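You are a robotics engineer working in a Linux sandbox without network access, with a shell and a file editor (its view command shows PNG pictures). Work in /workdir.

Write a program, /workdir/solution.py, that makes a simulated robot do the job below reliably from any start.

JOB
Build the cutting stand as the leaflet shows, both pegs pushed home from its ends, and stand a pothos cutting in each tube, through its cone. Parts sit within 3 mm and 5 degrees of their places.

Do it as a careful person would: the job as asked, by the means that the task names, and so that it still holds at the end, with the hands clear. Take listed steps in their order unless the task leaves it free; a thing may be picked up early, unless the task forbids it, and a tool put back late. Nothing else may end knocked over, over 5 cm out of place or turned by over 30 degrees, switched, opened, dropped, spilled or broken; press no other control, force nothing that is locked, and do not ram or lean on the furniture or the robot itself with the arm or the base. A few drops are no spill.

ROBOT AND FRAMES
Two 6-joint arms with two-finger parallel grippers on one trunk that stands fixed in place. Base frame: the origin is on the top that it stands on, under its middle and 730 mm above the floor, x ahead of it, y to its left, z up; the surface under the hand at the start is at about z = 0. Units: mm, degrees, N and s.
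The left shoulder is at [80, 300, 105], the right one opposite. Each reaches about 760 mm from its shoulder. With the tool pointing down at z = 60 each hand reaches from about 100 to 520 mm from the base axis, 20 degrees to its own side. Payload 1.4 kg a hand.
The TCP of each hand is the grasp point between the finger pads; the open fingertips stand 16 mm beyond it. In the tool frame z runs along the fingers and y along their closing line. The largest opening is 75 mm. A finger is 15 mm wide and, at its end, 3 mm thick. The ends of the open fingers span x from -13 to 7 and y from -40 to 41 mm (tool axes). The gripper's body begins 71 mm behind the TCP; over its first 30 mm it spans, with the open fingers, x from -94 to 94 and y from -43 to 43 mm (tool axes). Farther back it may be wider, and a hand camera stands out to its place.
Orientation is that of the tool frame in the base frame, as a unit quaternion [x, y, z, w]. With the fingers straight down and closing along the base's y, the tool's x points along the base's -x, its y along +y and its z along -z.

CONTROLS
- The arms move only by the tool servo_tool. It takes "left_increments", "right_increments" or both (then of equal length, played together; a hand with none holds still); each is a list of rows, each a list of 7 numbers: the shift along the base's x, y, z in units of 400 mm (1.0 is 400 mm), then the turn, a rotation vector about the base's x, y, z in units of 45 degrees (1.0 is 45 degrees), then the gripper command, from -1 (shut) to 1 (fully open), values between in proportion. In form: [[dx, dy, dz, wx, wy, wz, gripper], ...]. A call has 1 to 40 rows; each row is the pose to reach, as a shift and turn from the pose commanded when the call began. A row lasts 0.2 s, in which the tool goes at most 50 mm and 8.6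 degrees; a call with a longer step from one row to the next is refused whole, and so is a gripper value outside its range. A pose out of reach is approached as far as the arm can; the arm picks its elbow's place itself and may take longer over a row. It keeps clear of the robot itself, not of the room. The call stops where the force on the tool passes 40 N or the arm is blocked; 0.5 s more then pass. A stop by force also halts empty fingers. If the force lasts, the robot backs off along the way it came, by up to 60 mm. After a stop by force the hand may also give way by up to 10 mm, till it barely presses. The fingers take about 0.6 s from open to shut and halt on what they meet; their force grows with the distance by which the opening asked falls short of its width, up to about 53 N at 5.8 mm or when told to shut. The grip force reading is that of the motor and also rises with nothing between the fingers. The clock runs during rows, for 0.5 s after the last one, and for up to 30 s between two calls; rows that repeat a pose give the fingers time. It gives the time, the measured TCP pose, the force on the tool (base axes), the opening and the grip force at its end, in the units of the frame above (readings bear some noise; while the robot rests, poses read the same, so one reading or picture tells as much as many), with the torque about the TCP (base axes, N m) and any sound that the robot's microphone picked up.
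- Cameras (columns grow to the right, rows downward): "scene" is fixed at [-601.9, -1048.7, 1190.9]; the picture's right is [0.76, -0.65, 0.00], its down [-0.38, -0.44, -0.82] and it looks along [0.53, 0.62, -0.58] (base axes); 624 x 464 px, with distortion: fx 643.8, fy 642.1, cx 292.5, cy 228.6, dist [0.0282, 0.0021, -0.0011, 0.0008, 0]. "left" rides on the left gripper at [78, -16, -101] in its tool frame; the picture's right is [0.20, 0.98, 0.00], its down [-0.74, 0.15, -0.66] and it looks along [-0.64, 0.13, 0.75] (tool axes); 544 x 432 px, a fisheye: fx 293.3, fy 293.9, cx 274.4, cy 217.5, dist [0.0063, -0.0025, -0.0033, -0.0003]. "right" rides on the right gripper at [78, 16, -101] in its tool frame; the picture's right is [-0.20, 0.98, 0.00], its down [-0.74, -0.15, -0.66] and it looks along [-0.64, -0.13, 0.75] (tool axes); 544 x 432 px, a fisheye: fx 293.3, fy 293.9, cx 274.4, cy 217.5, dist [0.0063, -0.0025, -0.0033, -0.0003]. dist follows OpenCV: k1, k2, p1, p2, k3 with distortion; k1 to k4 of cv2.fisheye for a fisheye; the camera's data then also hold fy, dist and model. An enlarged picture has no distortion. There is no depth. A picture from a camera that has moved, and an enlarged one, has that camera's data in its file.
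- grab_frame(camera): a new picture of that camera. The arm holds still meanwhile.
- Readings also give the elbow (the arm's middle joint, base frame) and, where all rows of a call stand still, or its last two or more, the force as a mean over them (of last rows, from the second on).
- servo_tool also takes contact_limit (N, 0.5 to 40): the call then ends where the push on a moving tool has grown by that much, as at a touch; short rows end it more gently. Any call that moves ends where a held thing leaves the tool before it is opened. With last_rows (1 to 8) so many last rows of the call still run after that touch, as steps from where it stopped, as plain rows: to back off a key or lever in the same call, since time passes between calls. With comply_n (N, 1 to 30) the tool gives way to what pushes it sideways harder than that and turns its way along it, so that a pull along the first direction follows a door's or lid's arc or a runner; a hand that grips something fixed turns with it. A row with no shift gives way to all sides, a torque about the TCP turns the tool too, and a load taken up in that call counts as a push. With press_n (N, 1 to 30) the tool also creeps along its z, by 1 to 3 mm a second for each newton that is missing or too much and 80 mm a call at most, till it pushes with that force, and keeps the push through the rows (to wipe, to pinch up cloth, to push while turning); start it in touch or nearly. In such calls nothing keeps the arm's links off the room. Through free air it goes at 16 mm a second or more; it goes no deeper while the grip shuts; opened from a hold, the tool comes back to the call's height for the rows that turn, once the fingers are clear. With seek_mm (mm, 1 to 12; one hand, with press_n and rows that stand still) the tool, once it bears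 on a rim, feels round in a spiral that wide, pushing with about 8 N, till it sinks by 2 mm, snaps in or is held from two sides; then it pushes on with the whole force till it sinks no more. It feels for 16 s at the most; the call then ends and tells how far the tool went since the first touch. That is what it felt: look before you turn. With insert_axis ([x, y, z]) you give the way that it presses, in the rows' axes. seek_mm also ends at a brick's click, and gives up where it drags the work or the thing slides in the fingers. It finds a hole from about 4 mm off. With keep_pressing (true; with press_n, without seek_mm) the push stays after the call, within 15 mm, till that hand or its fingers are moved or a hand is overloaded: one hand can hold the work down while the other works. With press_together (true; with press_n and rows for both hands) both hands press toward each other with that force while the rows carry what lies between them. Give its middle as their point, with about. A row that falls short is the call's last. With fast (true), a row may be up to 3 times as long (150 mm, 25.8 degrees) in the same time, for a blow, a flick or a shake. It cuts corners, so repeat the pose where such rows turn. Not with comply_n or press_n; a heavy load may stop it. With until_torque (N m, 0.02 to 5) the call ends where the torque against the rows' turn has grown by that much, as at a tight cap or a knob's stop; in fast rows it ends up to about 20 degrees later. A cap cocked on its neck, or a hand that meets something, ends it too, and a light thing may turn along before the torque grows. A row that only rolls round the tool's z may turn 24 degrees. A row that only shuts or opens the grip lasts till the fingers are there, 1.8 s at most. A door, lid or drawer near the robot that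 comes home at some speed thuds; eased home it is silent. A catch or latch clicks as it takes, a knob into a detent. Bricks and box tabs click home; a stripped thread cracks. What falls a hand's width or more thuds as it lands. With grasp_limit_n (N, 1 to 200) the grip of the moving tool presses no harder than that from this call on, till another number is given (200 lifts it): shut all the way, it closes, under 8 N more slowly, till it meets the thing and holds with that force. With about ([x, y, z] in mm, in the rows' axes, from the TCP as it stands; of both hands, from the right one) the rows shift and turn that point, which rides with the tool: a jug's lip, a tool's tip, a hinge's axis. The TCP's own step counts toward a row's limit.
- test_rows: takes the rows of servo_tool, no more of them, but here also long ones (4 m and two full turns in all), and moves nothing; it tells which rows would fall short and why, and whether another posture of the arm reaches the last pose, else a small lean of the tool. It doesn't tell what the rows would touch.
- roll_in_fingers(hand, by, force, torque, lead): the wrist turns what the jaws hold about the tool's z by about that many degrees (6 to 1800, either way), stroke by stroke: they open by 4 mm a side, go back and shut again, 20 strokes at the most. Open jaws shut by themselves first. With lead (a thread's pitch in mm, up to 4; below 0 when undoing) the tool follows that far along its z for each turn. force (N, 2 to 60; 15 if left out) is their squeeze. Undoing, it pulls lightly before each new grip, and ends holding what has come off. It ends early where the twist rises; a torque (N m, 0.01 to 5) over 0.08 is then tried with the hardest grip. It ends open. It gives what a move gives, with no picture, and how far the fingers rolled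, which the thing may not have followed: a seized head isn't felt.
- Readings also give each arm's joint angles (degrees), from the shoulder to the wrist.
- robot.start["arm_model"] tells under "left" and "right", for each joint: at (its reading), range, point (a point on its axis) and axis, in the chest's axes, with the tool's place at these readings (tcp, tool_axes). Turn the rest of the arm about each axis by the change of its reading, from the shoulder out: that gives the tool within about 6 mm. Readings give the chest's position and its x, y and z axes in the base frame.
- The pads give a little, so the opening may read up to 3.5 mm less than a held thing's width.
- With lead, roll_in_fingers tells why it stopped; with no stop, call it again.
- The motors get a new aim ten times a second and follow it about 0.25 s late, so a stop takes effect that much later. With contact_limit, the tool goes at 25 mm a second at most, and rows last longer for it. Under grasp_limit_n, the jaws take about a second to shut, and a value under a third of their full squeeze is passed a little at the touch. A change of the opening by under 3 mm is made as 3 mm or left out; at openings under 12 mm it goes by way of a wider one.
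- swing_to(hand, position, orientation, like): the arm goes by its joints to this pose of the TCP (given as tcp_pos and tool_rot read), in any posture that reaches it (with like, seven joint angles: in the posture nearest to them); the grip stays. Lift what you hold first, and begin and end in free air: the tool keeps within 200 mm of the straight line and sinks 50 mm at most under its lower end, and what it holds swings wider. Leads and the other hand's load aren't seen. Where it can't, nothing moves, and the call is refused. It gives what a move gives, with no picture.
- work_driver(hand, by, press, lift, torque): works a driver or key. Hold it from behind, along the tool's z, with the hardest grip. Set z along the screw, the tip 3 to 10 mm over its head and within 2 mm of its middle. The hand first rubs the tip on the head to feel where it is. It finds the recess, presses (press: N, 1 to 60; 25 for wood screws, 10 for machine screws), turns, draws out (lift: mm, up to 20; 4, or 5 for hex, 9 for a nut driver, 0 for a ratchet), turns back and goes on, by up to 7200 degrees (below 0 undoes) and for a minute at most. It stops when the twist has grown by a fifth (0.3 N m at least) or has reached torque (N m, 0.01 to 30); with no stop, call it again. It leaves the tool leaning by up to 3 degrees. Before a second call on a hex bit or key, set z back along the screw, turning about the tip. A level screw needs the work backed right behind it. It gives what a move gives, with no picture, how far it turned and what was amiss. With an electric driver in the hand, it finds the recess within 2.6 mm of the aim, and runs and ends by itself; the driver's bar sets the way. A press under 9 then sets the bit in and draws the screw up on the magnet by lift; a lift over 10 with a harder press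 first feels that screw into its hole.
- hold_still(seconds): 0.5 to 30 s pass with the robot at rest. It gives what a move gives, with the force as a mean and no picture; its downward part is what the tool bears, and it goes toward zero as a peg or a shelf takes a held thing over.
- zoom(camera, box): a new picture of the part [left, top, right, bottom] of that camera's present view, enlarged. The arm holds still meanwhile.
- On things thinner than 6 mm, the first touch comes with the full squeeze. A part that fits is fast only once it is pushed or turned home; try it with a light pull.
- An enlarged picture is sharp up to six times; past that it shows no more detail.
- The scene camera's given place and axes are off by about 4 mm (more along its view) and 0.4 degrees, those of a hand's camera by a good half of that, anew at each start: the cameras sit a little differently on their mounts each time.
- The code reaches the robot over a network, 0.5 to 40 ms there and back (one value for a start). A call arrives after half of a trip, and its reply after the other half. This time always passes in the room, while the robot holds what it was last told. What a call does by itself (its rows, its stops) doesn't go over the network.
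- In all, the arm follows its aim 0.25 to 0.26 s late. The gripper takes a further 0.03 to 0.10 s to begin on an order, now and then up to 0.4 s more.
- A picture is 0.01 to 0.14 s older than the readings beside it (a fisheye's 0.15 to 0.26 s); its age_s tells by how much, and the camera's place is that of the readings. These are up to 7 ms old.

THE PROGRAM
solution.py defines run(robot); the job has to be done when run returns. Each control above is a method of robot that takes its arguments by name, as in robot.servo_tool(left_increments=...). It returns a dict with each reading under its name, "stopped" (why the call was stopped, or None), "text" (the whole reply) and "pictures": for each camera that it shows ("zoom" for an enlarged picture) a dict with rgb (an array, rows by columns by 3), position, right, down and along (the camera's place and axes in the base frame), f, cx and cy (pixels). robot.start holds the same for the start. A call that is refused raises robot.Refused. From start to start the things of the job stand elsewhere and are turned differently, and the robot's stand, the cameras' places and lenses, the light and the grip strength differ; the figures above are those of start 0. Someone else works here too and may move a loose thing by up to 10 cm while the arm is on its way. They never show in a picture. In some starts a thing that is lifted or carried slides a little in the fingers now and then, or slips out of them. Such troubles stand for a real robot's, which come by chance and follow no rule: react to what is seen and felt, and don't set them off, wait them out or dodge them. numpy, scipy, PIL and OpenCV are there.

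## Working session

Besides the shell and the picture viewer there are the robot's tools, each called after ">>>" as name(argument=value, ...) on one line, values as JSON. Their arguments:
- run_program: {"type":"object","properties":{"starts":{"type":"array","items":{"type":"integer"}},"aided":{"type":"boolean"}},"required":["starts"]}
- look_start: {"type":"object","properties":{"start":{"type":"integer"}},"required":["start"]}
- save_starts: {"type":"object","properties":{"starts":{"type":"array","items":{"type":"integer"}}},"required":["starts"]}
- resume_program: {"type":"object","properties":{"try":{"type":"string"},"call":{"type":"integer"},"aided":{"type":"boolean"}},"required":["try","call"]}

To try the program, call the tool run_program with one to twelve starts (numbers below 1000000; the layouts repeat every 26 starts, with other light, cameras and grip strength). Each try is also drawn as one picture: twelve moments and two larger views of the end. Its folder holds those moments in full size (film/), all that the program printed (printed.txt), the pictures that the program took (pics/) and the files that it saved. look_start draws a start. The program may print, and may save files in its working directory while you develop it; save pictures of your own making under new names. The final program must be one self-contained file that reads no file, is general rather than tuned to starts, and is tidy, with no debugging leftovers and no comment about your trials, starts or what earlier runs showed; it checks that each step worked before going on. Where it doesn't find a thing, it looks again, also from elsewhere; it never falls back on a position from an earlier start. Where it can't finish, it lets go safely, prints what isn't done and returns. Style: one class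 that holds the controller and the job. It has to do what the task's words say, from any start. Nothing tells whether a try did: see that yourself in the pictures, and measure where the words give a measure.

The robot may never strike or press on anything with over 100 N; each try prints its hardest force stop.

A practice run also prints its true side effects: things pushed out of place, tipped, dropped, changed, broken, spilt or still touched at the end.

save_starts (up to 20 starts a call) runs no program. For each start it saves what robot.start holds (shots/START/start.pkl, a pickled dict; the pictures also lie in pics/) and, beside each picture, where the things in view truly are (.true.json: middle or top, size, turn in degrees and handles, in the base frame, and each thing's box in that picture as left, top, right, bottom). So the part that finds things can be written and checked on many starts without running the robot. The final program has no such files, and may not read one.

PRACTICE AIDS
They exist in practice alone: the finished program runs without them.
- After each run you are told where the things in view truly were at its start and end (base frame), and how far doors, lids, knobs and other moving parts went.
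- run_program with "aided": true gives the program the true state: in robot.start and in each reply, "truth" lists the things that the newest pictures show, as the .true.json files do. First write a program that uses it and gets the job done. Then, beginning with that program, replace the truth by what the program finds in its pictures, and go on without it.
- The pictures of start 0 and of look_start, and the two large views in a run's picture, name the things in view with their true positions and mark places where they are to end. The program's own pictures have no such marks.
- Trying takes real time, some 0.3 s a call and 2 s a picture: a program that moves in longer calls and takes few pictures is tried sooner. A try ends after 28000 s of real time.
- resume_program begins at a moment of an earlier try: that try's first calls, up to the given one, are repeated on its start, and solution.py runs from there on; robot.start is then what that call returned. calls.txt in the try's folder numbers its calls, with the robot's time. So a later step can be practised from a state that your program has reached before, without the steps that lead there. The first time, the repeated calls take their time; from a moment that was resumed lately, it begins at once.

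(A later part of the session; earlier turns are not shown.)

```bash
cd /workdir && sed -n 1500,1866p core.py
```

```text
                break
        return flat(*found.T[:2, 3], yaw_of(found.T))

    def missing(self, kind):
        return INVENTORY[kind][0] - sum(t.kind == kind for t in self.things)

    def greens(self, views, wanted=None):
        """The green in the views, without that of the known cuttings other than the wanted one."""
        cuttings = [t for t in self.known() if t.kind == 'cutting']
        printed = [s for t in self.things if t.kind in ('leaflet', 'carton') for s in moved(SHAPES[t.kind].solids[:1], t.T, 3)]
        blockers = self.blockers(*cuttings) + self.solids([t for t in self.known() if t.kind == 'tube'])
        maps = green_maps(views, blockers, None if wanted and wanted.T[2, 2] > 0.5 else printed)
        for thing in cuttings:
            for view, chart in zip(views, maps) if thing is not wanted else ():
                erase_cutting(view, [chart], thing.T)
        return maps

    def guesses(self, kind, views, region, count, rest=None, base=0.0):
        """Fits for things of a kind that the views may show and that are not known yet, the likeliest first."""
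        if kind == 'cutting':
            standing = [t.T @ hole @ ANY_YAW for t in self.known() if t.kind == 'block' for hole in IN_BLOCK]
            for T, score in spot_cuttings(views, self.greens(views), region, count, standing, self.rng):
                yield Record(T=T, share=score - 0.2)
            return
        form, blockers, rigid = SHAPES[kind], self.blockers(), self.solids([t for t in self.known() if t.kind != 'cutting'])
        count += 6 if region is TABLE else 3
        for T, score in spot(views, form if rest is None else from_above(form, rest), region, blockers, base):
            if not count or score < INVENTORY[kind][1] * (1 if rest is None else 0.5):
                return
            T = T if rest is None else T @ rest
            core = balls(moved(form.solids[:1], T), 12)[:, :3]
            if all(distance(s, core).min() > 0 for s in rigid):
                count -= 1
                best = sorted(views, key=lambda v: -len(visible_edges(v, form, T, blockers)[0]))[:6]
                found = locate(best, form, T, 12 if kind in ('leaflet', 'carton') else 5, STANDING if rest is None else FALLEN, blockers)
                if rest is not None:
                    found.share *= min(found.count / norm(form.solids[0].half) / 2, 1)
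                yield found

    def admit(self, kind, found):
        """Adds a thing that a fit has shown, after a closer look if the fit leaves doubt."""
        form, least = SHAPES[kind], INVENTORY[kind][2]
        if 0.6 * least < found.share < least + 0.08:
            views = self.close_views(corners(moved(form.solids, found.T)), 3, self.blockers())
            if not views:
                return
            if kind == 'cutting':
                T, score = fit_lying_cutting(views, self.greens(views), found.T, 5, self.rng)
                found = Record(T=T, share=score - 0.2)
            else:
                found = locate(views, form, found.T, 4, STANDING, self.blockers())
        if found.share > least:
            thing = self.add(kind, found.T)
            thing.host = self.holder_of(thing)
            for content, offset in IN_RACK if kind == 'rack' else ():
                self.add(content, found.T @ offset, thing)

    def take_stock(self):
        """Looks over the table, from ever new sides, until nothing is missing."""
        self.begin_search()
        views = []
        for count in (30, 10, 10):
            views += self.scan(TABLE, count, views)
            for kind in filter(self.missing, SOUGHT):
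                for found in self.guesses(kind, views, TABLE, self.missing(kind)):
                    self.admit(kind, found)
                    if not self.missing(kind):
                        break
            if not any(map(self.missing, SOUGHT)):
                break
        self.tabletop = np.vstack([self.tabletop, corners(self.solids(self.things))[:, :2]])
        self.room = POLE + moved(WALL, shift(x=max(705, self.tabletop[:, 0].max())))

    def survey(self):
        self.begin_search()
        self.board = self.add('board', self.calibrate(self.first_sight_of_board()))
        self.take_stock()

    # ------------------------------------------------------------ planning

    def access(self, hand, thing, part, stations, turns, usable, hosts, ignored=(), turn_costs=None):
        """For each grip: what it costs to hold the thing, best turned, at all stations; and the open hand's way from the first."""
        grip, turned = grid(np.flatnonzero(usable), np.arange(len(turns))).T
        local = turns[turned] @ part.grips[grip]
        poses = stations[0] @ local
        others = self.obstacles(hand, [thing, *hosts, *ignored], True)
        fingers = hand_balls(hand, part.opening)

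        def cost_at(poses):
            _, first, back = np.unique(poses.reshape(-1, 16).round(1) + 0, axis=0, return_index=True, return_inverse=True)
            a = self.solve(hand, poses[first])
            slack, cost = self.slack(hand, a), np.full(len(a), np.inf)
            low = apply(poses[first], fingers[:, :3])[..., 2].min(1)
            i = np.flatnonzero((slack > 1.5) & (low > -0.3))
            near = self.clearance(hand, a[i], self.solids(hosts), part.opening, floor=-1.5, far=6)
            i, near = i[near > 1], near[near > 1]
            gap = self.clearance(hand, a[i], others, part.opening, floor=-20, far=20)
            cost[i] = np.where(gap > -2, 150 / np.maximum(gap + 5, 1) ** 2 + 1.5 / near + 8 / slack[i] + 0.01 * abs(a[i, 4]), np.inf)
            return cost[back.ravel()]

        def clear_of_thing(local):
            points = apply(local, fingers[:, :3]).reshape(-1, 3)
            gaps = np.min([distance(s, points) for s in SHAPES[thing.kind].solids], 0)
            return (gaps.reshape(len(local), -1) - fingers[:, 3]).min(1) > part.margin

        cost = np.zeros(len(poses))
        for station in stations:
            i = np.flatnonzero(np.isfinite(cost))
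            cost[i] = np.maximum(cost[i], cost_at(station @ local[i])) if len(i) else 0
        best, ways = np.full(len(poses), np.inf), np.zeros((len(poses), 3))
        for back, up, along, length, extra in RETREATS:
            way = length * unit(up * np.eye(3)[2] + poses[:, :3, :3] @ (along, 0, -back))
            total = np.where(best > cost + extra + 1, cost + extra, np.inf)
            for share in (1, 0.6, 0.3, 0):
                i = np.flatnonzero(np.isfinite(total))
                if len(i):
                    away = shift(*(share * way[i]).T) @ poses[i]
                    clear = clear_of_thing(inverse(stations[0] @ turns[turned[i]]) @ away)
                    total[i] += np.where(clear, cost_at(away) / 5 if share else 0, np.inf)
            ways[total < best], best = way[total < best], np.minimum(best, total)
        best += min(thing.mishaps, 3) * self.rng.uniform(0, 1, len(best)) + (0 if turn_costs is None else turn_costs[turned])
        out = Record(cost=np.full(len(usable), np.inf), turn=np.zeros((len(usable), 4, 4)), way=np.zeros((len(usable), 3)), stations=stations)
        order = np.argsort(-best)
        out.cost[grip[order]], out.turn[grip[order]], out.way[grip[order]] = best[order], turns[turned[order]], ways[order]
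        return out

    def usable(self, part, ways=None):
        """For each hand, the grips that serve these ways; without ways, all."""
        return {hand: np.isfinite(ways[hand].cost) if ways else np.ones(len(part.grips), bool) for hand in SIDE}

    def possible(self, ways):
        return any(np.isfinite(way.cost).any() for way in ways.values())

    def ways_to_take(self, thing, part, T, others=None, ignored=()):
        """How each hand can take a thing at T, or leave it there, by the grips that also serve the other ways."""
        hosts, lift, turns, way = [], np.array([0, 0, part.lift]), part.symmetry, ENTRIES[thing.kind]
        if T is thing.T and thing.host is self.board:
            hosts, lift = self.stand(), (T @ way.frame)[:3, 2] * (way.depth + 12)
        elif T is thing.T and thing.host:
            hosts, lift = [thing.host], np.array([0, 0, max(part.lift, SHAPES[thing.host.kind].level + 10 - T[2, 3])])
        if thing.kind == 'cutting':
            level = (np.degrees(np.arctan2(T[2, 1], T[2, 0])) + 7.5) % 15 - 7.5
            turns = turn('z', level + np.array([0] if part is GRIPS['cutting'][0] else [0, -7.5, 7.5]))
        stations = shift(*np.outer(lift, np.linspace(0, 1, int(norm(lift) / 45) + 2))) @ T
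        return {hand: self.access(hand, thing, part, stations, turns, usable, hosts, ignored) for hand, usable in self.usable(part, others).items()}

    def ways_to_seat(self, thing, part, seat, others=None, ignored=()):
        way, hosts = ENTRIES[thing.kind], self.stand()
        turns, costs = self.leaf_turns(thing, seat) if thing.kind == 'cutting' else (part.symmetry, None)
        stations = self.before_seat(thing.kind, seat, np.linspace(way.last, way.depth + 12, int(way.depth / 45) + 2))
        stations = np.vstack([stations, [self.board.T @ way.lookout @ inverse(self.board.T) @ stations[-1]]])
        return {hand: self.access(hand, thing, part, stations, turns, usable, hosts, ignored, costs)
                for hand, usable in self.usable(part, others).items()}

    def ways_in(self, seat, radius):
        """The room above the other free seats that their cuttings need."""
        others = [other for other in self.free_seats('cutting') if not np.array_equal(other, seat)]
        return [s for other in others for s in moved([drum(120, 400, radius)], self.board.T @ other)]

    def leaf_turns(self, thing, seat):
        """The turns in which a cutting goes into a seat clear of the others and of their ways in, and what each costs."""
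        body, solids = balls(SHAPES['cutting'].solids, 6), self.solids(self.planted(thing)) + self.ways_in(seat, 24)
        points = apply(self.board.T @ seat @ shift(z=np.arange(0, 121, 15))[:, None] @ ANY_YAW, body[:, :3])
        gaps = np.min([distance(s, points.reshape(-1, 3)) for s in solids], 0).reshape(points.shape[:-1])
        gaps = (gaps - body[:, 3]).min((0, 2))
        return ANY_YAW[gaps > 3], np.interp(gaps[gaps > 3], (3, 12, 22), (8, 2, 0))

    def before_seat(self, kind, seat, gap, aside=np.eye(4)):
        """A part's pose on its way into a seat."""
        frame = ENTRIES[kind].frame
        return self.board.T @ seat @ frame @ shift(z=gap) @ aside @ inverse(frame)

    def best_move(self, thing, part, takes, leaves, seat=None):
        """The best hand and grip for both ends of a move; None if no grip serves both."""
        costs = {hand: part.cost + takes[hand].cost + leaves[hand].cost for hand in SIDE}
        hand = min(SIDE, key=lambda hand: costs[hand].min())
        i = costs[hand].argmin()
        if not np.isfinite(costs[hand][i]):
            return None
        take, leave = (Record(way=ways[hand].way[i], stations=ways[hand].stations) for ways in (takes, leaves))
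        turned = takes[hand].turn[i]
        return Record(cost=costs[hand][i], hand=hand, thing=thing, part=part, seat=seat, take=take, leave=leave,
                      grip=turned @ part.grips[i], turn=leaves[hand].turn[i] @ inverse(turned))

    def cheapest(self, moves, fair=FAIR_COST, count=1):
        """The cheapest of the moves, of which no more are worked out once so many have a fair cost."""
        found = []
        for move in filter(None, moves):
            found.append(move)
            if sum(m.cost < fair for m in found) == count:
                break
        return min(found, key=lambda m: m.cost, default=None)

    def free_places(self, thing, rest, near, avoided=()):
        """Poses in which a thing could rest on the bare table, amid where things were found; those first that are roomy and near a point."""
        n = 2000
        poses = flat(*self.rng.uniform((140, -660, 0), (580, 660, 360), (n, 3)).T) @ rest
        body = balls(SHAPES[thing.kind].solids, 14)
        points = apply(poses, body[:, :3]).reshape(-1, 3)
        feet = [s for arm in self.arms.values() for s in moved([drum(0, 100, 75)], arm.foot)]
        solids = self.room + feet + self.solids([t for t in self.things if t is not thing]) + list(avoided)
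        rim = ConvexHull(self.tabletop).equations
        inside = 30 - (points[:, :2] @ rim[:, :2].T + rim[:, 2]).max(1)
        room = (np.min([inside] + [distance(s, points) for s in solids], 0).reshape(n, -1) - body[:, 3]).min(1)
        far = norm(apply(poses, body[:, :3].mean(0))[:, :2] - near)
        order = np.argsort(far / 8 - np.minimum(room, 60) + self.rng.uniform(0, 25, n))
        return poses[order[room[order] > 15][:40]]

    def rests_for(self, thing):
        """The poses to let go of a thing in: the proper one, or else one that leaves it no worse than it lies."""
        kind, up = thing.kind, thing.T[2, :3]
        if kind == 'cutting':
            return [lying(thing.T)]
        rank = np.argmin([abs(R[2, 2] - up[2]) if len(GRIPS[kind][0].symmetry) > 1 else norm(R[2, :3] - up) for R in rests(kind)])
        topples = [(goal, on_origin(kind, R)) for R, goal in TOPPLES.get(kind, ()) if goal < rank]
        return [T for _, T in sorted(list(enumerate(rests(kind)[:rank + 1])) + topples, key=lambda option: option[0])]

    def plan_direct(self, thing, seat, ignored=()):
        def moves():
            for part in GRIPS[thing.kind]:
                takes = self.ways_to_take(thing, part, thing.T, ignored=ignored)
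                yield self.best_move(thing, part, takes, self.ways_to_seat(thing, part, seat, takes, ignored), seat)

        return self.cheapest(moves())

    def plan_relay(self, thing, seat, ignored=()):
        """A move to a place from which a hand can take the thing to its seat."""
        usual = GRIPS[thing.kind][0]
        leaves = self.ways_to_seat(thing, usual, seat, ignored=ignored)
        seater = min(SIDE, key=lambda hand: leaves[hand].cost.min())

        def moves():
            for part in GRIPS[thing.kind] if self.possible(leaves) else ():
                takes = self.ways_to_take(thing, part, thing.T, ignored=ignored)
                taker = min(SIDE, key=lambda hand: takes[hand].cost.min())
                near = (280, 180 * (SIDE[taker] + SIDE[seater]))
                for T in self.free_places(thing, self.rests_for(thing)[0], near) if self.possible(takes) else ():
                    first = self.best_move(thing, part, takes, self.ways_to_take(thing, part, T, takes, ignored))
                    second = first and self.best_move(thing, usual, self.ways_to_take(thing, usual, T, leaves, ignored), leaves)
                    if second:
                        first.cost = max(first.cost, second.cost) + 0.2 * min(first.cost, second.cost) + DETOUR
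                        yield first

        return self.cheapest(moves(), FAIR_COST + DETOUR, 3)

    def places_for(self, thing, part, takes, rest, avoided=()):
        """A move that takes a thing to a roomy place away from the board."""
        avoided = moved(SHAPES['board'].solids, self.board.T, 50) + list(avoided)
        places = self.free_places(thing, rest, (330, 1.3 * thing.T[1, 3]), avoided) if self.possible(takes) else ()
        return self.cheapest((self.best_move(thing, part, takes, self.ways_to_take(thing, part, T, takes)) for T in places), count=3)

    def plan_aside(self, thing, avoided=(), ignored=()):
        """A move that takes a thing elsewhere and puts it as nearly right as can be."""
        self.measured(thing)
        takes = [(part, self.ways_to_take(thing, part, thing.T, ignored=ignored)) for part in GRIPS[thing.kind]]
        moves = (self.cheapest(self.places_for(thing, part, ways, rest, avoided) for part, ways in takes) for rest in self.rests_for(thing))
        return next(filter(None, moves), None)

    def loose(self, *kinds):
        return [t for t in self.things if t.kind in kinds and t.seat is None]

    def gap(self, thing, solids):
        body = balls(self.solids([thing]), 5)
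        return min(((distance(s, body[:, :3]) - body[:, 3]).min() for s in solids), default=np.inf)

    def lying_on(self, thing):
        """The loose cuttings that a thing would carry along if it were lifted."""
        swept = [s for z in range(10, 130, 6) for s in moved(self.solids([thing]), shift(z=z))]
        return [t for t in self.loose('cutting') if t is not thing and self.gap(t, swept) < 2]

    def plan_clearing(self, thing, seat):
        """A move that takes another loose thing out of the way of this one."""
        others = [t for t in self.loose('peg', 'tube', 'cone', 'cutting') if t is not thing]
        move = self.cheapest(plan(thing, seat, others) for plan in (self.plan_direct, self.plan_relay)) or self.plan_aside(thing, (), others)
        if not move:
            return None
        ends = [(move.take, move.grip)] + [(move.leave, move.turn @ move.grip)] * (move.seat is not None)
        poses = [T @ grip for end, grip in ends for T in (*end.stations, shift(*end.way) @ end.stations[0])]
        lane = [s for a in self.solve(move.hand, np.array(poses)) for s in self.arm_solids(move.hand, a=a, opening=move.part.opening)]
        blockers = self.lying_on(thing) or sorted((t for t in others if self.gap(t, lane) < 8), key=lambda t: self.gap(t, lane))
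        clearing = self.cheapest(self.plan_aside(t, moved(lane, np.eye(4), 40)) for t in blockers if t.moves < MOST_MOVES)
        if clearing:
            clearing.cost = max(clearing.cost, move.cost) + DETOUR * len(blockers)
        return clearing

    def next_move(self, kind, seats):
        """The most direct of the moves that bring a step forward."""
        things = sorted(self.loose(kind), key=lambda t: t.T[1, 3])
        seats = sorted(seats, key=lambda seat: (self.board.T @ seat)[1, 3])
        apart = [min((norm((t.seat - seat)[:3, 3]) for t in self.things if t.kind == kind and t.seat is not None), default=0) for seat in seats]
        order = sorted(np.ndindex(len(things), len(seats)), key=lambda p: (apart[p[1]] > 80, abs(p[0] - p[1]), things[p[0]].mishaps))
        pairs = [(things[i], seats[j]) for i, j in order]
        free = [(thing, seat) for thing, seat in pairs if not self.lying_on(thing)]

        def moves():
            yield from (self.measured(thing) and self.plan_direct(thing, seat) for thing, seat in free)
            yield from (self.measured(thing) and self.plan_relay(thing, seat) for thing, seat in free[:len(things)] if thing.moves < MOST_MOVES)
            yield from (self.measured(thing) and self.plan_clearing(thing, seat) for thing, seat in pairs[:len(things)])

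        return (self.cheapest(self.plan_aside(cutting) for cutting in self.lying_on(self.board) if cutting.host is not self.board)
                or self.cheapest(moves()) or self.cheapest(self.plan_aside(thing) for thing in things if thing.moves < MOST_MOVES))

    def strokes(self, thing):
        """Ways in which a thing would yield to a fingertip without meeting another: the point pushed, and the poses it goes through."""
        shares, middle = np.linspace(0, 1, 7), SHAPES[thing.kind].solids[0].T[:3, 3]
        if thing.kind == 'cutting':
            ends = [((0, 0, z), shift(*apply(thing.T, (0, 0, pivot)))) for z, pivot in ((25, 175), (145, 0))]
            out = [(point, P @ turn('z', angle * shares) @ inverse(P) @ thing.T) for point, P in ends for angle in (-50, -35, -20, 20, 35, 50)]
        else:
            out = [(middle, shift(*np.outer(way, shares)) @ thing.T) for length in (30, 60, 100) for way in apply(ANY_YAW[::2], (length, 0, 0))]
        body = balls(SHAPES[thing.kind].solids, 5)
        solids = self.room + self.solids([t for t in self.things if t is not thing and t not in self.loose('cutting')])
        rim = ConvexHull(self.tabletop).equations

        def room(T):
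            points = apply(T, body[:, :3])
            return (np.min([40 - (points[:, :2] @ rim[:, :2].T + rim[:, 2]).max(1)] + [distance(s, points) for s in solids], 0) - body[:, 3]).min()

        return [(point, poses) for point, poses in out if min(map(room, poses[1:])) > min(room(poses[0]) - 2, 3)]

    def rake_way(self, hand, thing, point, poses):
        """Postures that set the shut fingers down behind a point of a thing and draw them along the table; None if there are none."""
        n, uniform, fingers = 30000, self.rng.uniform, hand_balls(hand, RAKE)
        start, end = apply(poses[[0, -1]], point) * (1, 1, 0)
        outward = np.degrees(np.arctan2(*(start - self.arms[hand].foot[:3, 3])[1::-1]))
        swing, roll, lean, behind = outward + uniform(-1, 1, n) ** 3 * 180, uniform(0, 360, n), uniform(0, 64, n), uniform(8, 60, n)
        easing = np.minimum(lean, uniform(-10, 35, n).clip(0))

        def tools(i, share):
            R = turn('z', swing[i]) @ turn('y', 180 - lean[i] + share * easing[i]) @ turn('z', roll[i]) @ shift(z=-16)
            tips = start + unit(end - start) * (share * (norm(end - start) + 10) - behind[i])[:, None]
            return shift(*tips[:, :2].T, -apply(R, fingers[fingers[:, 2] > 9, :3])[..., 2].min(1)) @ R

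        i = np.arange(n)
        for share in (0, 1):
            i = i[self.slack(hand, self.solve(hand, tools(i, share))) > 1.5]
        i = i[np.argsort(behind[i] * self.rng.uniform(1, 2, len(i)))[:1500]]
        i = i[self.clearance(hand, self.solve(hand, tools(i, 0)), self.solids([thing]), RAKE, floor=-3.2) > 3][:100]
        if not len(i):
            return None
        chain = [tools(i, share) for share in np.linspace(0, 1, 9)]
        lifts = [[shift(*height * unit(np.eye(3)[2] - 0.5 * T[:, :3, 2]).T) @ T for height in (15, 40)] for T in (chain[0], chain[-1])]
        a = self.solve(hand, np.array(lifts[0][::-1] + chain + lifts[1]))
        fine = self.slack(hand, a).min(0) > 0.5
        a, i = a[:, fine], i[fine]
        gaps = self.clearance(hand, a.reshape(-1, 6), self.obstacles(hand, [thing], True), RAKE, floor=-20, far=20).reshape(len(a), -1).min(0)
        gaps[self.clearance(hand, a.reshape(-1, 6), [], RAKE, floor=-0.5).reshape(len(a), -1).min(0) < 0] = 0
        cost = np.where(gaps > 2, behind[i] / 8 + 150 / (gaps + 5) ** 2, np.inf)
        return Record(hand=hand, thing=thing, postures=a[:, cost.argmin()], T=poses[-1], cost=cost.min()) if np.isfinite(cost).any() else None

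    def plan_rake(self, thing):
        """A stroke that draws a thing which no hand can take to where one can, or at least nearer."""
        def distance_of(T):
            return min(norm(apply(T, SHAPES[thing.kind].solids[0].T[:3, 3]) - arm.foot[:3, 3]) for arm in self.arms.values())

        def options():
            for point, poses in sorted(self.strokes(thing), key=lambda stroke: distance_of(stroke[1][-1])):
                stroke = self.cheapest(self.rake_way(hand, thing, point, poses) for hand in SIDE)
                if stroke:
                    ways = (self.ways_to_take(thing, part, stroke.T, ignored=self.loose('cutting')) for part in GRIPS[thing.kind])
                    costs = [way.cost.min() for both in ways for way in both.values()]
                    gain = distance_of(thing.T) - distance_of(stroke.T)
                    stroke.cost += min(costs + [40 - gain / 5 if gain > 12 else np.inf])
                    yield stroke if np.isfinite(stroke.cost) else None

        return self.cheapest(options(), 14, 2)
```

```bash
cd /workdir && sed -n 160,278p core.py; ls runs | tail -30 | tr '\n' ' '; echo; head -5 runs/039_start248/calls.txt | cut -c1-300; grep -v "brings the \(upright\|rail\|peg\|plate\|tube\|cone\)" runs/039_start248/printed.txt | head -40 | cut -c1-200
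```

```text
LOW = np.array([-148, -88, 2, -88, -88, -118.0])
HIGH = np.array([148, 118, 175, 88, 88, 118.0])
FULL_OPENING = 75.0
FINGER = np.array([(16, -8), (8, -15), (-6, -29), (-20, -44), (-32, -59), (-48, -95), (-60, -95)], float)
LINKS = [
    [drum(-105, 0, 42), box((15, 0, 0), (80, 76, 76))],
    [drum(55, 230, 36), box((-15, 0, 255), (125, 96, 130))],
    [box((-52, 0, 125), (70, 56, 190)), box((-60, 0, 245), (66, 72, 66))],
    [box((-66, 0, 74), (72, 66, 70)), box((0, 0, 30), (64, 64, 30))],
]
POLE = [drum(0, 45, 54), rod((0, 0, 40), (-8, 0, 110), 36), rod((0, 0, 90), (-130, 0, 800), 26)]

WALL = [box((200, 0, 400), (400, 3000, 800))]
# Where things may stand that have not been found: low ones anywhere, tall ones at the back.
LOW_THINGS = [box((400, 0, 55), (1200, 2400, 110))]
TALL_THINGS = [box((600, 0, 115), (360, 2400, 230))] + moved([box((150, 0, 150), (300, 2400, 300))], shift(x=425) @ turn('y', 30))

# What calibration finds for an arm: joint zeros, the camera on its mount, the foot, sag per N m, play.
ZEROS, MOUNT, FOOT, SAG, PLAY = slice(0, 6), slice(6, 12), slice(12, 18), slice(18, 22), 22
ERROR_MEAN = np.r_[np.zeros(18), 0.065, 0.1, 0.45, 1.25, 0.14]
ERROR_SPREAD = np.r_[1, 1, 1, 1.5, 1.5, 4, 2.5, 2.5, 2.5, 0.25, 0.25, 0.25, 0.7, 0.7, 0.7, 0.6, 0.6, 1e-3, 0.03, 0.08, 0.15, 0.4, 0.03]

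# The joints stick within about this many degrees of their aim; a fading shake of the aim centres them on it.
FRICTION = np.array([0.5, 0.75, 0.85, 0.75, 0.6, 0.5])
SHAKE = FRICTION * (1, -1, 1, -1, 1, 1)
FADING, GENTLE = np.r_[np.linspace(3, 0.8, 16), 0], np.r_[np.full(10, 1.5), 1.2, 0.8, 0]
# Degrees that each joint gives way per N m.
GIVE = np.array([0.72, 0.78, 0.82, 6.2, 7.0, 5.7])


def frames(foot, a):
    """The frames of the turret, upper arm, forearm, wrist and tool for joint angles a."""
    turret = foot @ shift(z=105) @ turn('z', a[..., 0])
    upper = turret @ shift(x=20) @ turn('y', a[..., 1])
    fore = upper @ shift(z=264) @ turn('y', a[..., 2])
    wrist = fore @ shift(-60, 0, 245) @ turn('y', a[..., 3])
    tool = wrist @ shift(z=74) @ turn('x', a[..., 4]) @ turn('z', a[..., 5]) @ shift(44, 0, 166.3)
    return turret, upper, fore, wrist, tool


def joints_for(foot, T):
    """The joint angles for tool poses; not a number beyond reach."""
    T = inverse(foot) @ T
    w = apply(T, (-44, 0, -166.3))
    yaw = np.degrees(np.arctan2(w[..., 1], w[..., 0]))
    M = turn('z', -yaw) @ T
    pitch = np.arctan2(M[..., 0, 2], M[..., 2, 2]) % (2 * np.pi)
    out, up = norm(w[..., :2]) - 20 - 74 * np.sin(pitch), w[..., 2] - 105 - 74 * np.cos(pitch)
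    fore = np.hypot(245, 60)
    cosine = (out ** 2 + up ** 2 - 264 ** 2 - fore ** 2) / (2 * 264 * fore)
    bend = np.arccos(np.where(abs(cosine) <= 1, cosine, np.nan))
    shoulder = np.arctan2(out, up) - np.arctan2(fore * np.sin(bend), 264 + fore * np.cos(bend))
    elbow = bend + np.arctan2(60, 245)
    return np.degrees(np.stack([np.radians(yaw), shoulder, elbow, pitch - shoulder - elbow,
                                -np.arcsin(np.clip(M[..., 1, 2], -1, 1)), np.arctan2(M[..., 1, 0], M[..., 1, 1])], -1))


def in_short_steps(chain):
    """The postures after the first of a chain, with so many between them that a row can take each step."""
    poses = frames(np.eye(4), chain)[-1]
    steps = untwist(inverse(poses[:-1]) @ poses[1:])
    counts = np.max([norm(steps[:, :3]) / 47, norm(steps[:, 3:]) / 8.2, abs(np.diff(chain, axis=0)).max(1) / 12], 0).astype(int) + 1
    return np.vstack([np.linspace(a, b, n + 1)[1:] for a, b, n in zip(chain, chain[1:], counts)])


def gravity_torques(a, payload=0.0):
    """N m on the shoulder, the elbow and the two wrist joints."""
    _, upper, fore, wrist, tool = frames(np.eye(4), a)
    masses = [(1.24, apply(upper, (0, 0, 132))), (0.85, apply(fore, (-30, 0, 122))), (0.46, apply(wrist, (-50, 0, 64))),
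              (0.55, apply(tool, (-40, 0, -90))), (payload, tool[..., :3, 3])]
    hinges = [(f[..., :3, 3], f[..., :3, 1]) for f in (upper, fore, wrist)] + [(apply(wrist, (0, 0, 74)), wrist[..., :3, 0])]
    return np.stack([sum(0.00981 * m * ((c - p)[..., 0] * axis[..., 1] - (c - p)[..., 1] * axis[..., 0]) for m, c in masses[j:])
                     for j, (p, axis) in enumerate(hinges)], -1)


def joint_errors(errors, a, payload=0.0):
    """How far the links stand from what the motors read, without the play."""
    out = np.zeros(np.shape(a)) + errors[ZEROS]
    out[..., 1:5] += errors[SAG] * gravity_torques(a, payload)
    return out


def finger_thickness(z):
    return 3 + 0.35 * (16 - z)


def hand_solids(hand, opening, camera=True):
    out = [box((-43, 0, -73), (104, 88, 26)), moved([drum(-197, -85, 30)], shift(x=-44))[0], box((-85, 0, -98), (22, 34, 26))]
    for side in (-1, 1):
        out.append(box((-43, side * (opening / 2 + 14), -60), (104, 30, 24)))
        for (z0, _), (z1, back) in zip(FINGER[:-2], FINGER[1:-1]):
            t = finger_thickness(z1)
            out.append(box(((back + 7) / 2, side * (opening + t) / 2, (z0 + z1) / 2), (7 - back, t, z0 - z1)))
    if camera:
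        out += [box((83, -17 * SIDE[hand], -107), (30, 30, 30)), rod((-20, 0, -120), (80, -16 * SIDE[hand], -108), 7)]
    return out


def hand_balls(hand, opening):
    solids = hand_solids(hand, opening)
    out = [balls(solids[:3] + solids[-2:], 16, 4), balls([solids[3], solids[9]], 13, 2)]
    for z in (16, 10, 3, -5, -14, -24, -35, -47):
        back = np.interp(-z, -FINGER[:, 0], FINGER[:, 1])
        x = np.linspace(back, 7, int((7 - back) / 14) + 2)
        y = opening / 2 + finger_thickness(z)
        out.append(grid(x, (-y, -opening / 2, opening / 2, y), (z,), (0,)))
    return np.vstack(out)


def parked(hand):
    return np.array([70 * SIDE[hand], -8, 62, 75, 0, 0.0])


LINK_BALLS = [balls(link, 36, 9) for link in LINKS]

# ---------------------------------------------------------------- shapes
# A shape has sharp edges (points with tangents), round walls (a pose, and z0, r0, z1, r1 along its axis) and solids.


037_start240 037_start241 037_start242 037_start243 037_start244 037_start245 038_start234 038_start235 038_start236 038_start237 038_start238 038_start239 038_start240 038_start241 038_start242 038_start243 038_start244 038_start245 039_start246 039_start247 039_start248 039_start249 039_start250 039_start251 039_start252 039_start253 039_start254 039_start255 039_start256 039_start257 
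1 3.6 s servo_tool
2 7.2 s servo_tool
3 11.1 s servo_tool
4 15.0 s servo_tool
5 15.0 s zoom
  353 s  The left hand brings the cutting at (471, 228) to a better place.
  738 s  peg step: the peg is not where it was
 1639 s  The left hand brings the cutting at (202, 386) to its seat.
 1843 s  The left hand brings the cutting at (615, 410) to its seat.
 1940 s  cutting step: the cutting has turned too far between the fingers
 2076 s  The left hand brings the cutting at (413, 435) to its seat.
 2298 s  The left hand brings the cutting at (326, 437) to its seat.
 2458 s  The left hand brings the cutting at (709, 387) to a better place.
 2529 s  cutting step: the fingers missed the cutting
 2556 s  The left hand brings the cutting at (713, 390) to a better place.
 2627 s  cutting step: the fingers missed the cutting
 2652 s  The left hand brings the cutting at (721, 397) to a better place.
 2723 s  cutting step: the fingers missed the cutting
 2746 s  The left hand brings the cutting at (728, 404) to its seat.
 2966 s  The stand is built and the cuttings stand in it.
```

```bash
cd /workdir && cat mk.sh; cat dev.py | head -220; cat dev_b.py; cat dev_d.py
```

```text
#!/bin/bash
cd /workdir; { echo "import os; os.environ['OMP_NUM_THREADS']=os.environ['OPENBLAS_NUM_THREADS']='1'"; cat core.py "$@"; } > solution.py; python3 -m py_compile solution.py

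import sys, pickle, time, glob, re, traceback
np.set_printoptions(precision=1, suppress=True, linewidth=200)
LOG = open('log.txt', 'w', buffering=1); T0 = time.time()
START = int(re.search(r'start(\d+)', os.getcwd()).group(1)) if 'start' in os.getcwd() else -1
def log(*a): print(f'[{R.n} {time.time()-T0:.0f}s]', *a, file=LOG)
class Spy:
    def __init__(s, r): s.r, s.n, s.start, s.Refused, s.t = r, 0, r.start, r.Refused, r.start['time_s']
    def __getattr__(s, k):
        def f(**kw):
            try: rep = getattr(s.r, k)(**kw)
            except s.Refused as x: log('REFUSED', k, x, kw); raise
            s.n += 1; before, s.t = s.t, rep.get('time_s', s.t)
            if k == 'servo_tool' and not rep.get('stopped') and s.t - before < 0.2 * len(next(iter(kw.values()))): log('REPLY SHORT', rep['text'])
            if rep.get('stopped') or 'press_n' in kw or 'sound' in rep: log('REPLY', k, 'tcp', rep.get('left_tcp_pos'), rep.get('right_tcp_pos'), {a: v for a, v in kw.items() if 'incr' not in a}, rep.get('stopped'), [l for l in rep['text'].split('\n') if not re.match(r'(left|right|chest|time_s)', l)])
            return rep
        return f
def checkpoint(b, tag):
    b.take_reply(b.robot.hold_still(seconds=0.5))
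    pickle.dump((R.n, {k: v for k, v in b.__dict__.items() if k not in ('robot', 'scan')}), open(f'/workdir/state/{START}_{R.t:.1f}.pkl', 'wb'))
    log('CHECKPOINT', tag, 'call', R.n, f'{START}_{R.t:.1f}')
def fmt(T): return f'({T[0,3]:.1f},{T[1,3]:.1f},{T[2,3]:.1f} yaw {yaw_of(T):.1f} tilt {np.degrees(np.arccos(min(1,T[2,2]))):.1f})'
PIC = [0]
def save(view, items, tag):
    im = np.ascontiguousarray((view.image // 64).astype(np.uint8))
    for form, T, bl in items:
        if form is SHAPES['cutting']: cv2.polylines(im, [pixels(view, apply(inverse(view.C) @ T, CUTTING_OUTLINE)).astype(np.int32)], False, (255, 0, 0), 1); continue
        for p in visible_edges(view, form, T, bl, 7)[1]: cv2.circle(im, (int(p[0]*16+.5), int(p[1]*16+.5)), 12, (255, 0, 0), -1, cv2.LINE_AA, 4)
    u = view.C[2, :2]; im = np.ascontiguousarray(np.rot90(im, int(np.round(np.arctan2(u[0], -u[1]) / np.pi * 2)) % 4))
    PIC[0] += 1; cv2.putText(im, f'{PIC[0]} c{R.n} {tag}', (4, 20), 0, .7, (255, 255, 0), 2)
    cv2.imwrite(f'v{PIC[0]:03d}_{tag.split()[0]}.jpg', im[..., ::-1])
def keep(tag, views, *args):
    V = [Record(**{**v.__dict__, 'image': cv2.imencode('.jpg', (v.image // 64).astype(np.uint8), [1, 97])[1]}) for v in views]
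    pickle.dump((tag, R.n, V, args), open(f'k{PIC[0]:03d}.pkl', 'wb'))
_bf = best_fit
def best_fit(views, form, T, poses, scores, spread, blockers=()):
    r = _bf(views, form, T, poses, scores, spread, blockers)
    caller = sys._getframe(1).f_code.co_name
    if caller in ('locate', 'locate_along'):
        name = next((k for k, v in SHAPES.items() if v is form), 'stand')
        if 0 < len(views) < 5:
            for v in views: save(v, [(form, r.T, blockers)], f'{name} {r.share:.2f}')
            keep(caller, views, form if name == 'stand' else name, T, spread, blockers, r.T)
        log(caller, name, len(views), f'pic {PIC[0]} share {r.share:.2f} n {r.count}', 'moved', untwist(inverse(T) @ r.T), fmt(r.T))
    return r
_held = locate_held
def locate_held(view, form, tool, grip, doubt, spread, blockers):
    r = _held(view, form, tool, grip, doubt, spread, blockers); save(view, [(form, tool @ r.T, blockers)], f'held {r.share:.2f}')
    keep('held', [view], next(k for k, v in SHAPES.items() if v is form), tool, grip, doubt, blockers, r.T)
    log('held', f'pic {PIC[0]} share {r.share:.2f} n {r.count}', 'slid', untwist(r.T @ inverse(grip)))
    return r
def wrap(name, show):
    f = getattr(Builder, name)
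    def g(self, *a, **k):
        r = f(self, *a, **k)
        try: m = show(self, r, *a, **k)
        except Exception as x: m = f'(no log: {x})'
        if m is not None: log(name, m)
        return r
    setattr(Builder, name, g)
wrap('settle', lambda b, r, h, T, tolerance=.7, points=((0, 0, 0),), **k: f'{r} {(apply(b.tool(h), points) - apply(T, points)).ravel()} rot {untwist(b.tool(h) @ inverse(T))[3:]}')
LAST = [None]
def once(m):
    if m != LAST[0]: LAST[0] = m; return m
wrap('left_to_go', lambda b, r, m: once(f'{r:.1f} {untwist(inverse(b.board.T @ m.seat) @ m.thing.T @ inverse(m.turn))} F {b.reply[m.hand + "_contact_force"]} w {b.arms[m.hand].opening}'))
for name in ('set_down', 'mount'): wrap(name, lambda b, r, m: f'=== {m.thing.kind}{m.thing.serial} ' + st(b, m.thing))
def st(b, t): return f"{'SEATED' if t.seat is not None else 'LOST' if t.lost else 'loose'} host {t.host and t.host.kind} {fmt(t.T)}"
for name in ('find_lost', 'squeeze_home'): wrap(name, lambda b, r, t, *a: f'=== {t.kind}{t.serial} ' + st(b, t))
wrap('offset', lambda b, r, t, s: f'{t.kind}{t.serial} gap {r[0]:.1f} aside {r[1]:.1f}' if hasattr(t, 'serial') and sys._getframe(2).f_code.co_name == 'host_of' and r[1] < 40 else None)
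class Abort(BaseException): pass
TROUBLES = []; MAXTROUBLE = 8; MAXTIME = 4300
_adv = Builder.advance
def advance(self, kind):
    if self.board: checkpoint(self, kind)
    if time.time() - T0 > MAXTIME: print('abort: time'); raise Abort
    try: return _adv(self, kind)
    except (RuntimeError, R.Refused) as x:
        log('=== TROUBLE', x, [f.name for f in traceback.extract_tb(x.__traceback__)][2:]); TROUBLES.append(str(x))
        if len(TROUBLES) >= MAXTROUBLE or TROUBLES.count(str(x)) >= 4: print('abort:', TROUBLES); raise Abort
        raise
    except Exception: log(traceback.format_exc()); print('crash', traceback.format_exc().splitlines()[-1]); raise Abort
Builder.advance = advance
_take = Builder.take
def take(self, m): log(f'=== take {m.thing.kind}{m.thing.serial} ' + desc(self, m)); return _take(self, m)
Builder.take = take
_fc = fit_cutting
def fit_cutting(views, maps, T, pivot, spread, rng, lying=False):
    r = _fc(views, maps, T, pivot, spread, rng, lying)
    if len(views) < 8:
        for v in views[-1:] if len(views) > 4 else views: save(v, [(SHAPES['cutting'], r[0], [])], f'cutting {r[1]:.2f}')
        keep('cutting', views, T, pivot, spread, r)
        log('fit_cutting', len(views), f'pic {PIC[0]} score {r[1]:.2f}', untwist(inverse(pivot) @ r[0] @ inverse(T) @ pivot), fmt(r[0]))
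    return r
wrap('set_fingers', lambda b, r, h, o, **k: f'{h} {o} -> {b.arms[h].opening} force {b.reply[h + "_finger_force"]}')
wrap('go', lambda b, r, h, a: None if r else f'FAILED {h} {a}')
def desc(b, m):
    G = m.grip; T = m.thing.T @ G; f = [i for i, p in enumerate(GRIPS[m.thing.kind]) if p is m.part]
    return f"{fmt(m.thing.T)} {m.hand}{f} cost {m.cost:.1f} {'seat %.0f' % m.seat[0,3] if m.seat is not None else 'RELAY ' + fmt(m.leave.stations[0])} tcp {G[:3,3].round()} lean {np.degrees(np.arccos(-G[2,2])):.0f} a {b.solve(m.hand,T).round()}"
def chart(b, views):
    c = overhead(views, 8, TABLE, [])
    im = np.clip(np.exp(c[..., :1] + c[..., 1:2] * np.array([.5, 0, -.5]) + c[..., 2:3] * np.array([-.3, .7, -.3])) * 1.6, 0, 255).astype(np.uint8)
    for t in b.things:
        for s in moved(SHAPES[t.kind].solids, t.T):
            cv2.polylines(im, [cv2.convexHull(((corners([s])[:, :2] - TABLE[0]) / CELL)[:, ::-1].astype(np.int32))], True, (255, 0, 0), 1)
    cv2.imwrite('map.png', im[::-1, ::-1, ::-1])
def begin(robot):
    global R
    R = Spy(robot)
    if robot.start['time_s'] < 1: return Builder(R)
    else:
        b = Builder.__new__(Builder); b.robot = R
        f = min(glob.glob(f'/workdir/state/{START}_*.pkl'), key=lambda f: abs(float(f[:-4].split('_')[-1]) - R.t))
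        R.n, d = pickle.load(open(f, 'rb')); b.__dict__.update(d); log('resumed', f, R.t)
    return b
_stock = Builder.take_stock
def take_stock(b):
    V = []; sc = b.scan
    def scan(*a): v = sc(*a); V.extend(v); log('scan', len(v), [k for k in INVENTORY if b.missing(k)]); return v
    b.scan = scan
    try: _stock(b)
    finally: del b.scan
    chart(b, V); keep('survey', V); os.rename(f'k{PIC[0]:03d}.pkl', 'survey.pkl')
    for t in b.things: log(t.serial, t.kind, fmt(t.T))
    log('=== missing', [k for k in INVENTORY if b.missing(k)], 'cpu', time.process_time())
Builder.take_stock = take_stock
_search = Builder.search
def search(b, thing, views, region):
    PIC[0] += 1; keep('search', views, thing.serial, region); log('search', f'k{PIC[0]:03d}', len(views), region); return _search(b, thing, views, region)
Builder.search = search
_gs = green_share
def green_share(views, maps, T):
    r = _gs(views, maps, T); log('green_share', f'{r:.2f} marks', int(green_marks(views, maps, T[None])[1][0] @ CUTTING_MARKS[:, 3].clip(0))); return r
_wa = warmth
def warmth(views, form, T, blockers):
    r = _wa(views, form, T, blockers); log('warmth', f'{r:.2f}'); return r
wrap('turn_anew', lambda b, r, m: f'seat {m.seat[0,3]} cost {m.cost:.1f} turn {yaw_of(m.turn):.0f}')
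_rake = Builder.rake
def rake(b, s): log(f'=== rake {s.thing.kind}{s.thing.serial} {s.hand} cost {s.cost:.1f} {fmt(s.thing.T)} -> {fmt(s.T)}'); return _rake(b, s)
Builder.rake = rake
def run(robot):
    b = begin(robot)
    try:
        b.work()
        log('=== END', [k for k in STEPS if b.free_seats(k)], 'sim', R.t, 'cpu', time.process_time())
    except Abort: pass
DROPS = {182: [('tube', 4), ('cutting', 2)], 183: [('cone', 4), ('cutting', 1)], 185: [('tube', 3), ('cutting', 3)], 186: [('cone', 3), ('cutting', 4)],
         187: [('tube', 4), ('cutting', 4)], 189: [('cone', 4), ('cutting', 2)], 190: [('tube', 2), ('cutting', 3)], 191: [('cone', 2), ('cutting', 3)],
         193: [('tube', 4), ('cutting', 3)], 194: [('cone', 4), ('cutting', 4)]}
MAXTROUBLE = 12; MAXTIME = 5000
_go = Builder.go
def go(b, hand, goal):
    held = b.arms[hand].held
    done = b.__dict__.setdefault('dropped', [])
    key = held and (held.kind, len(STEPS[held.kind]) - len(b.free_seats(held.kind)) + 1)
    if held and key in DROPS.get(START, ()) and key not in done and b.arms[hand].move.seat is not None:
        done.append(key); way = b.find_way(hand, goal)
        if way:
            share = np.random.default_rng(START + len(done)).uniform(0.05, 0.95); n = int(share * len(way[0])) + 1
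            b.follow(hand, way[0][:n], np.clip(5 * way[1][:n], 45, 190))
            log('=== INJECT', key, f'{share:.2f}', fmt(held.T)); b.set_fingers(hand, min(b.arms[hand].opening + 7, 75))
    return _go(b, hand, goal)
Builder.go = go
```

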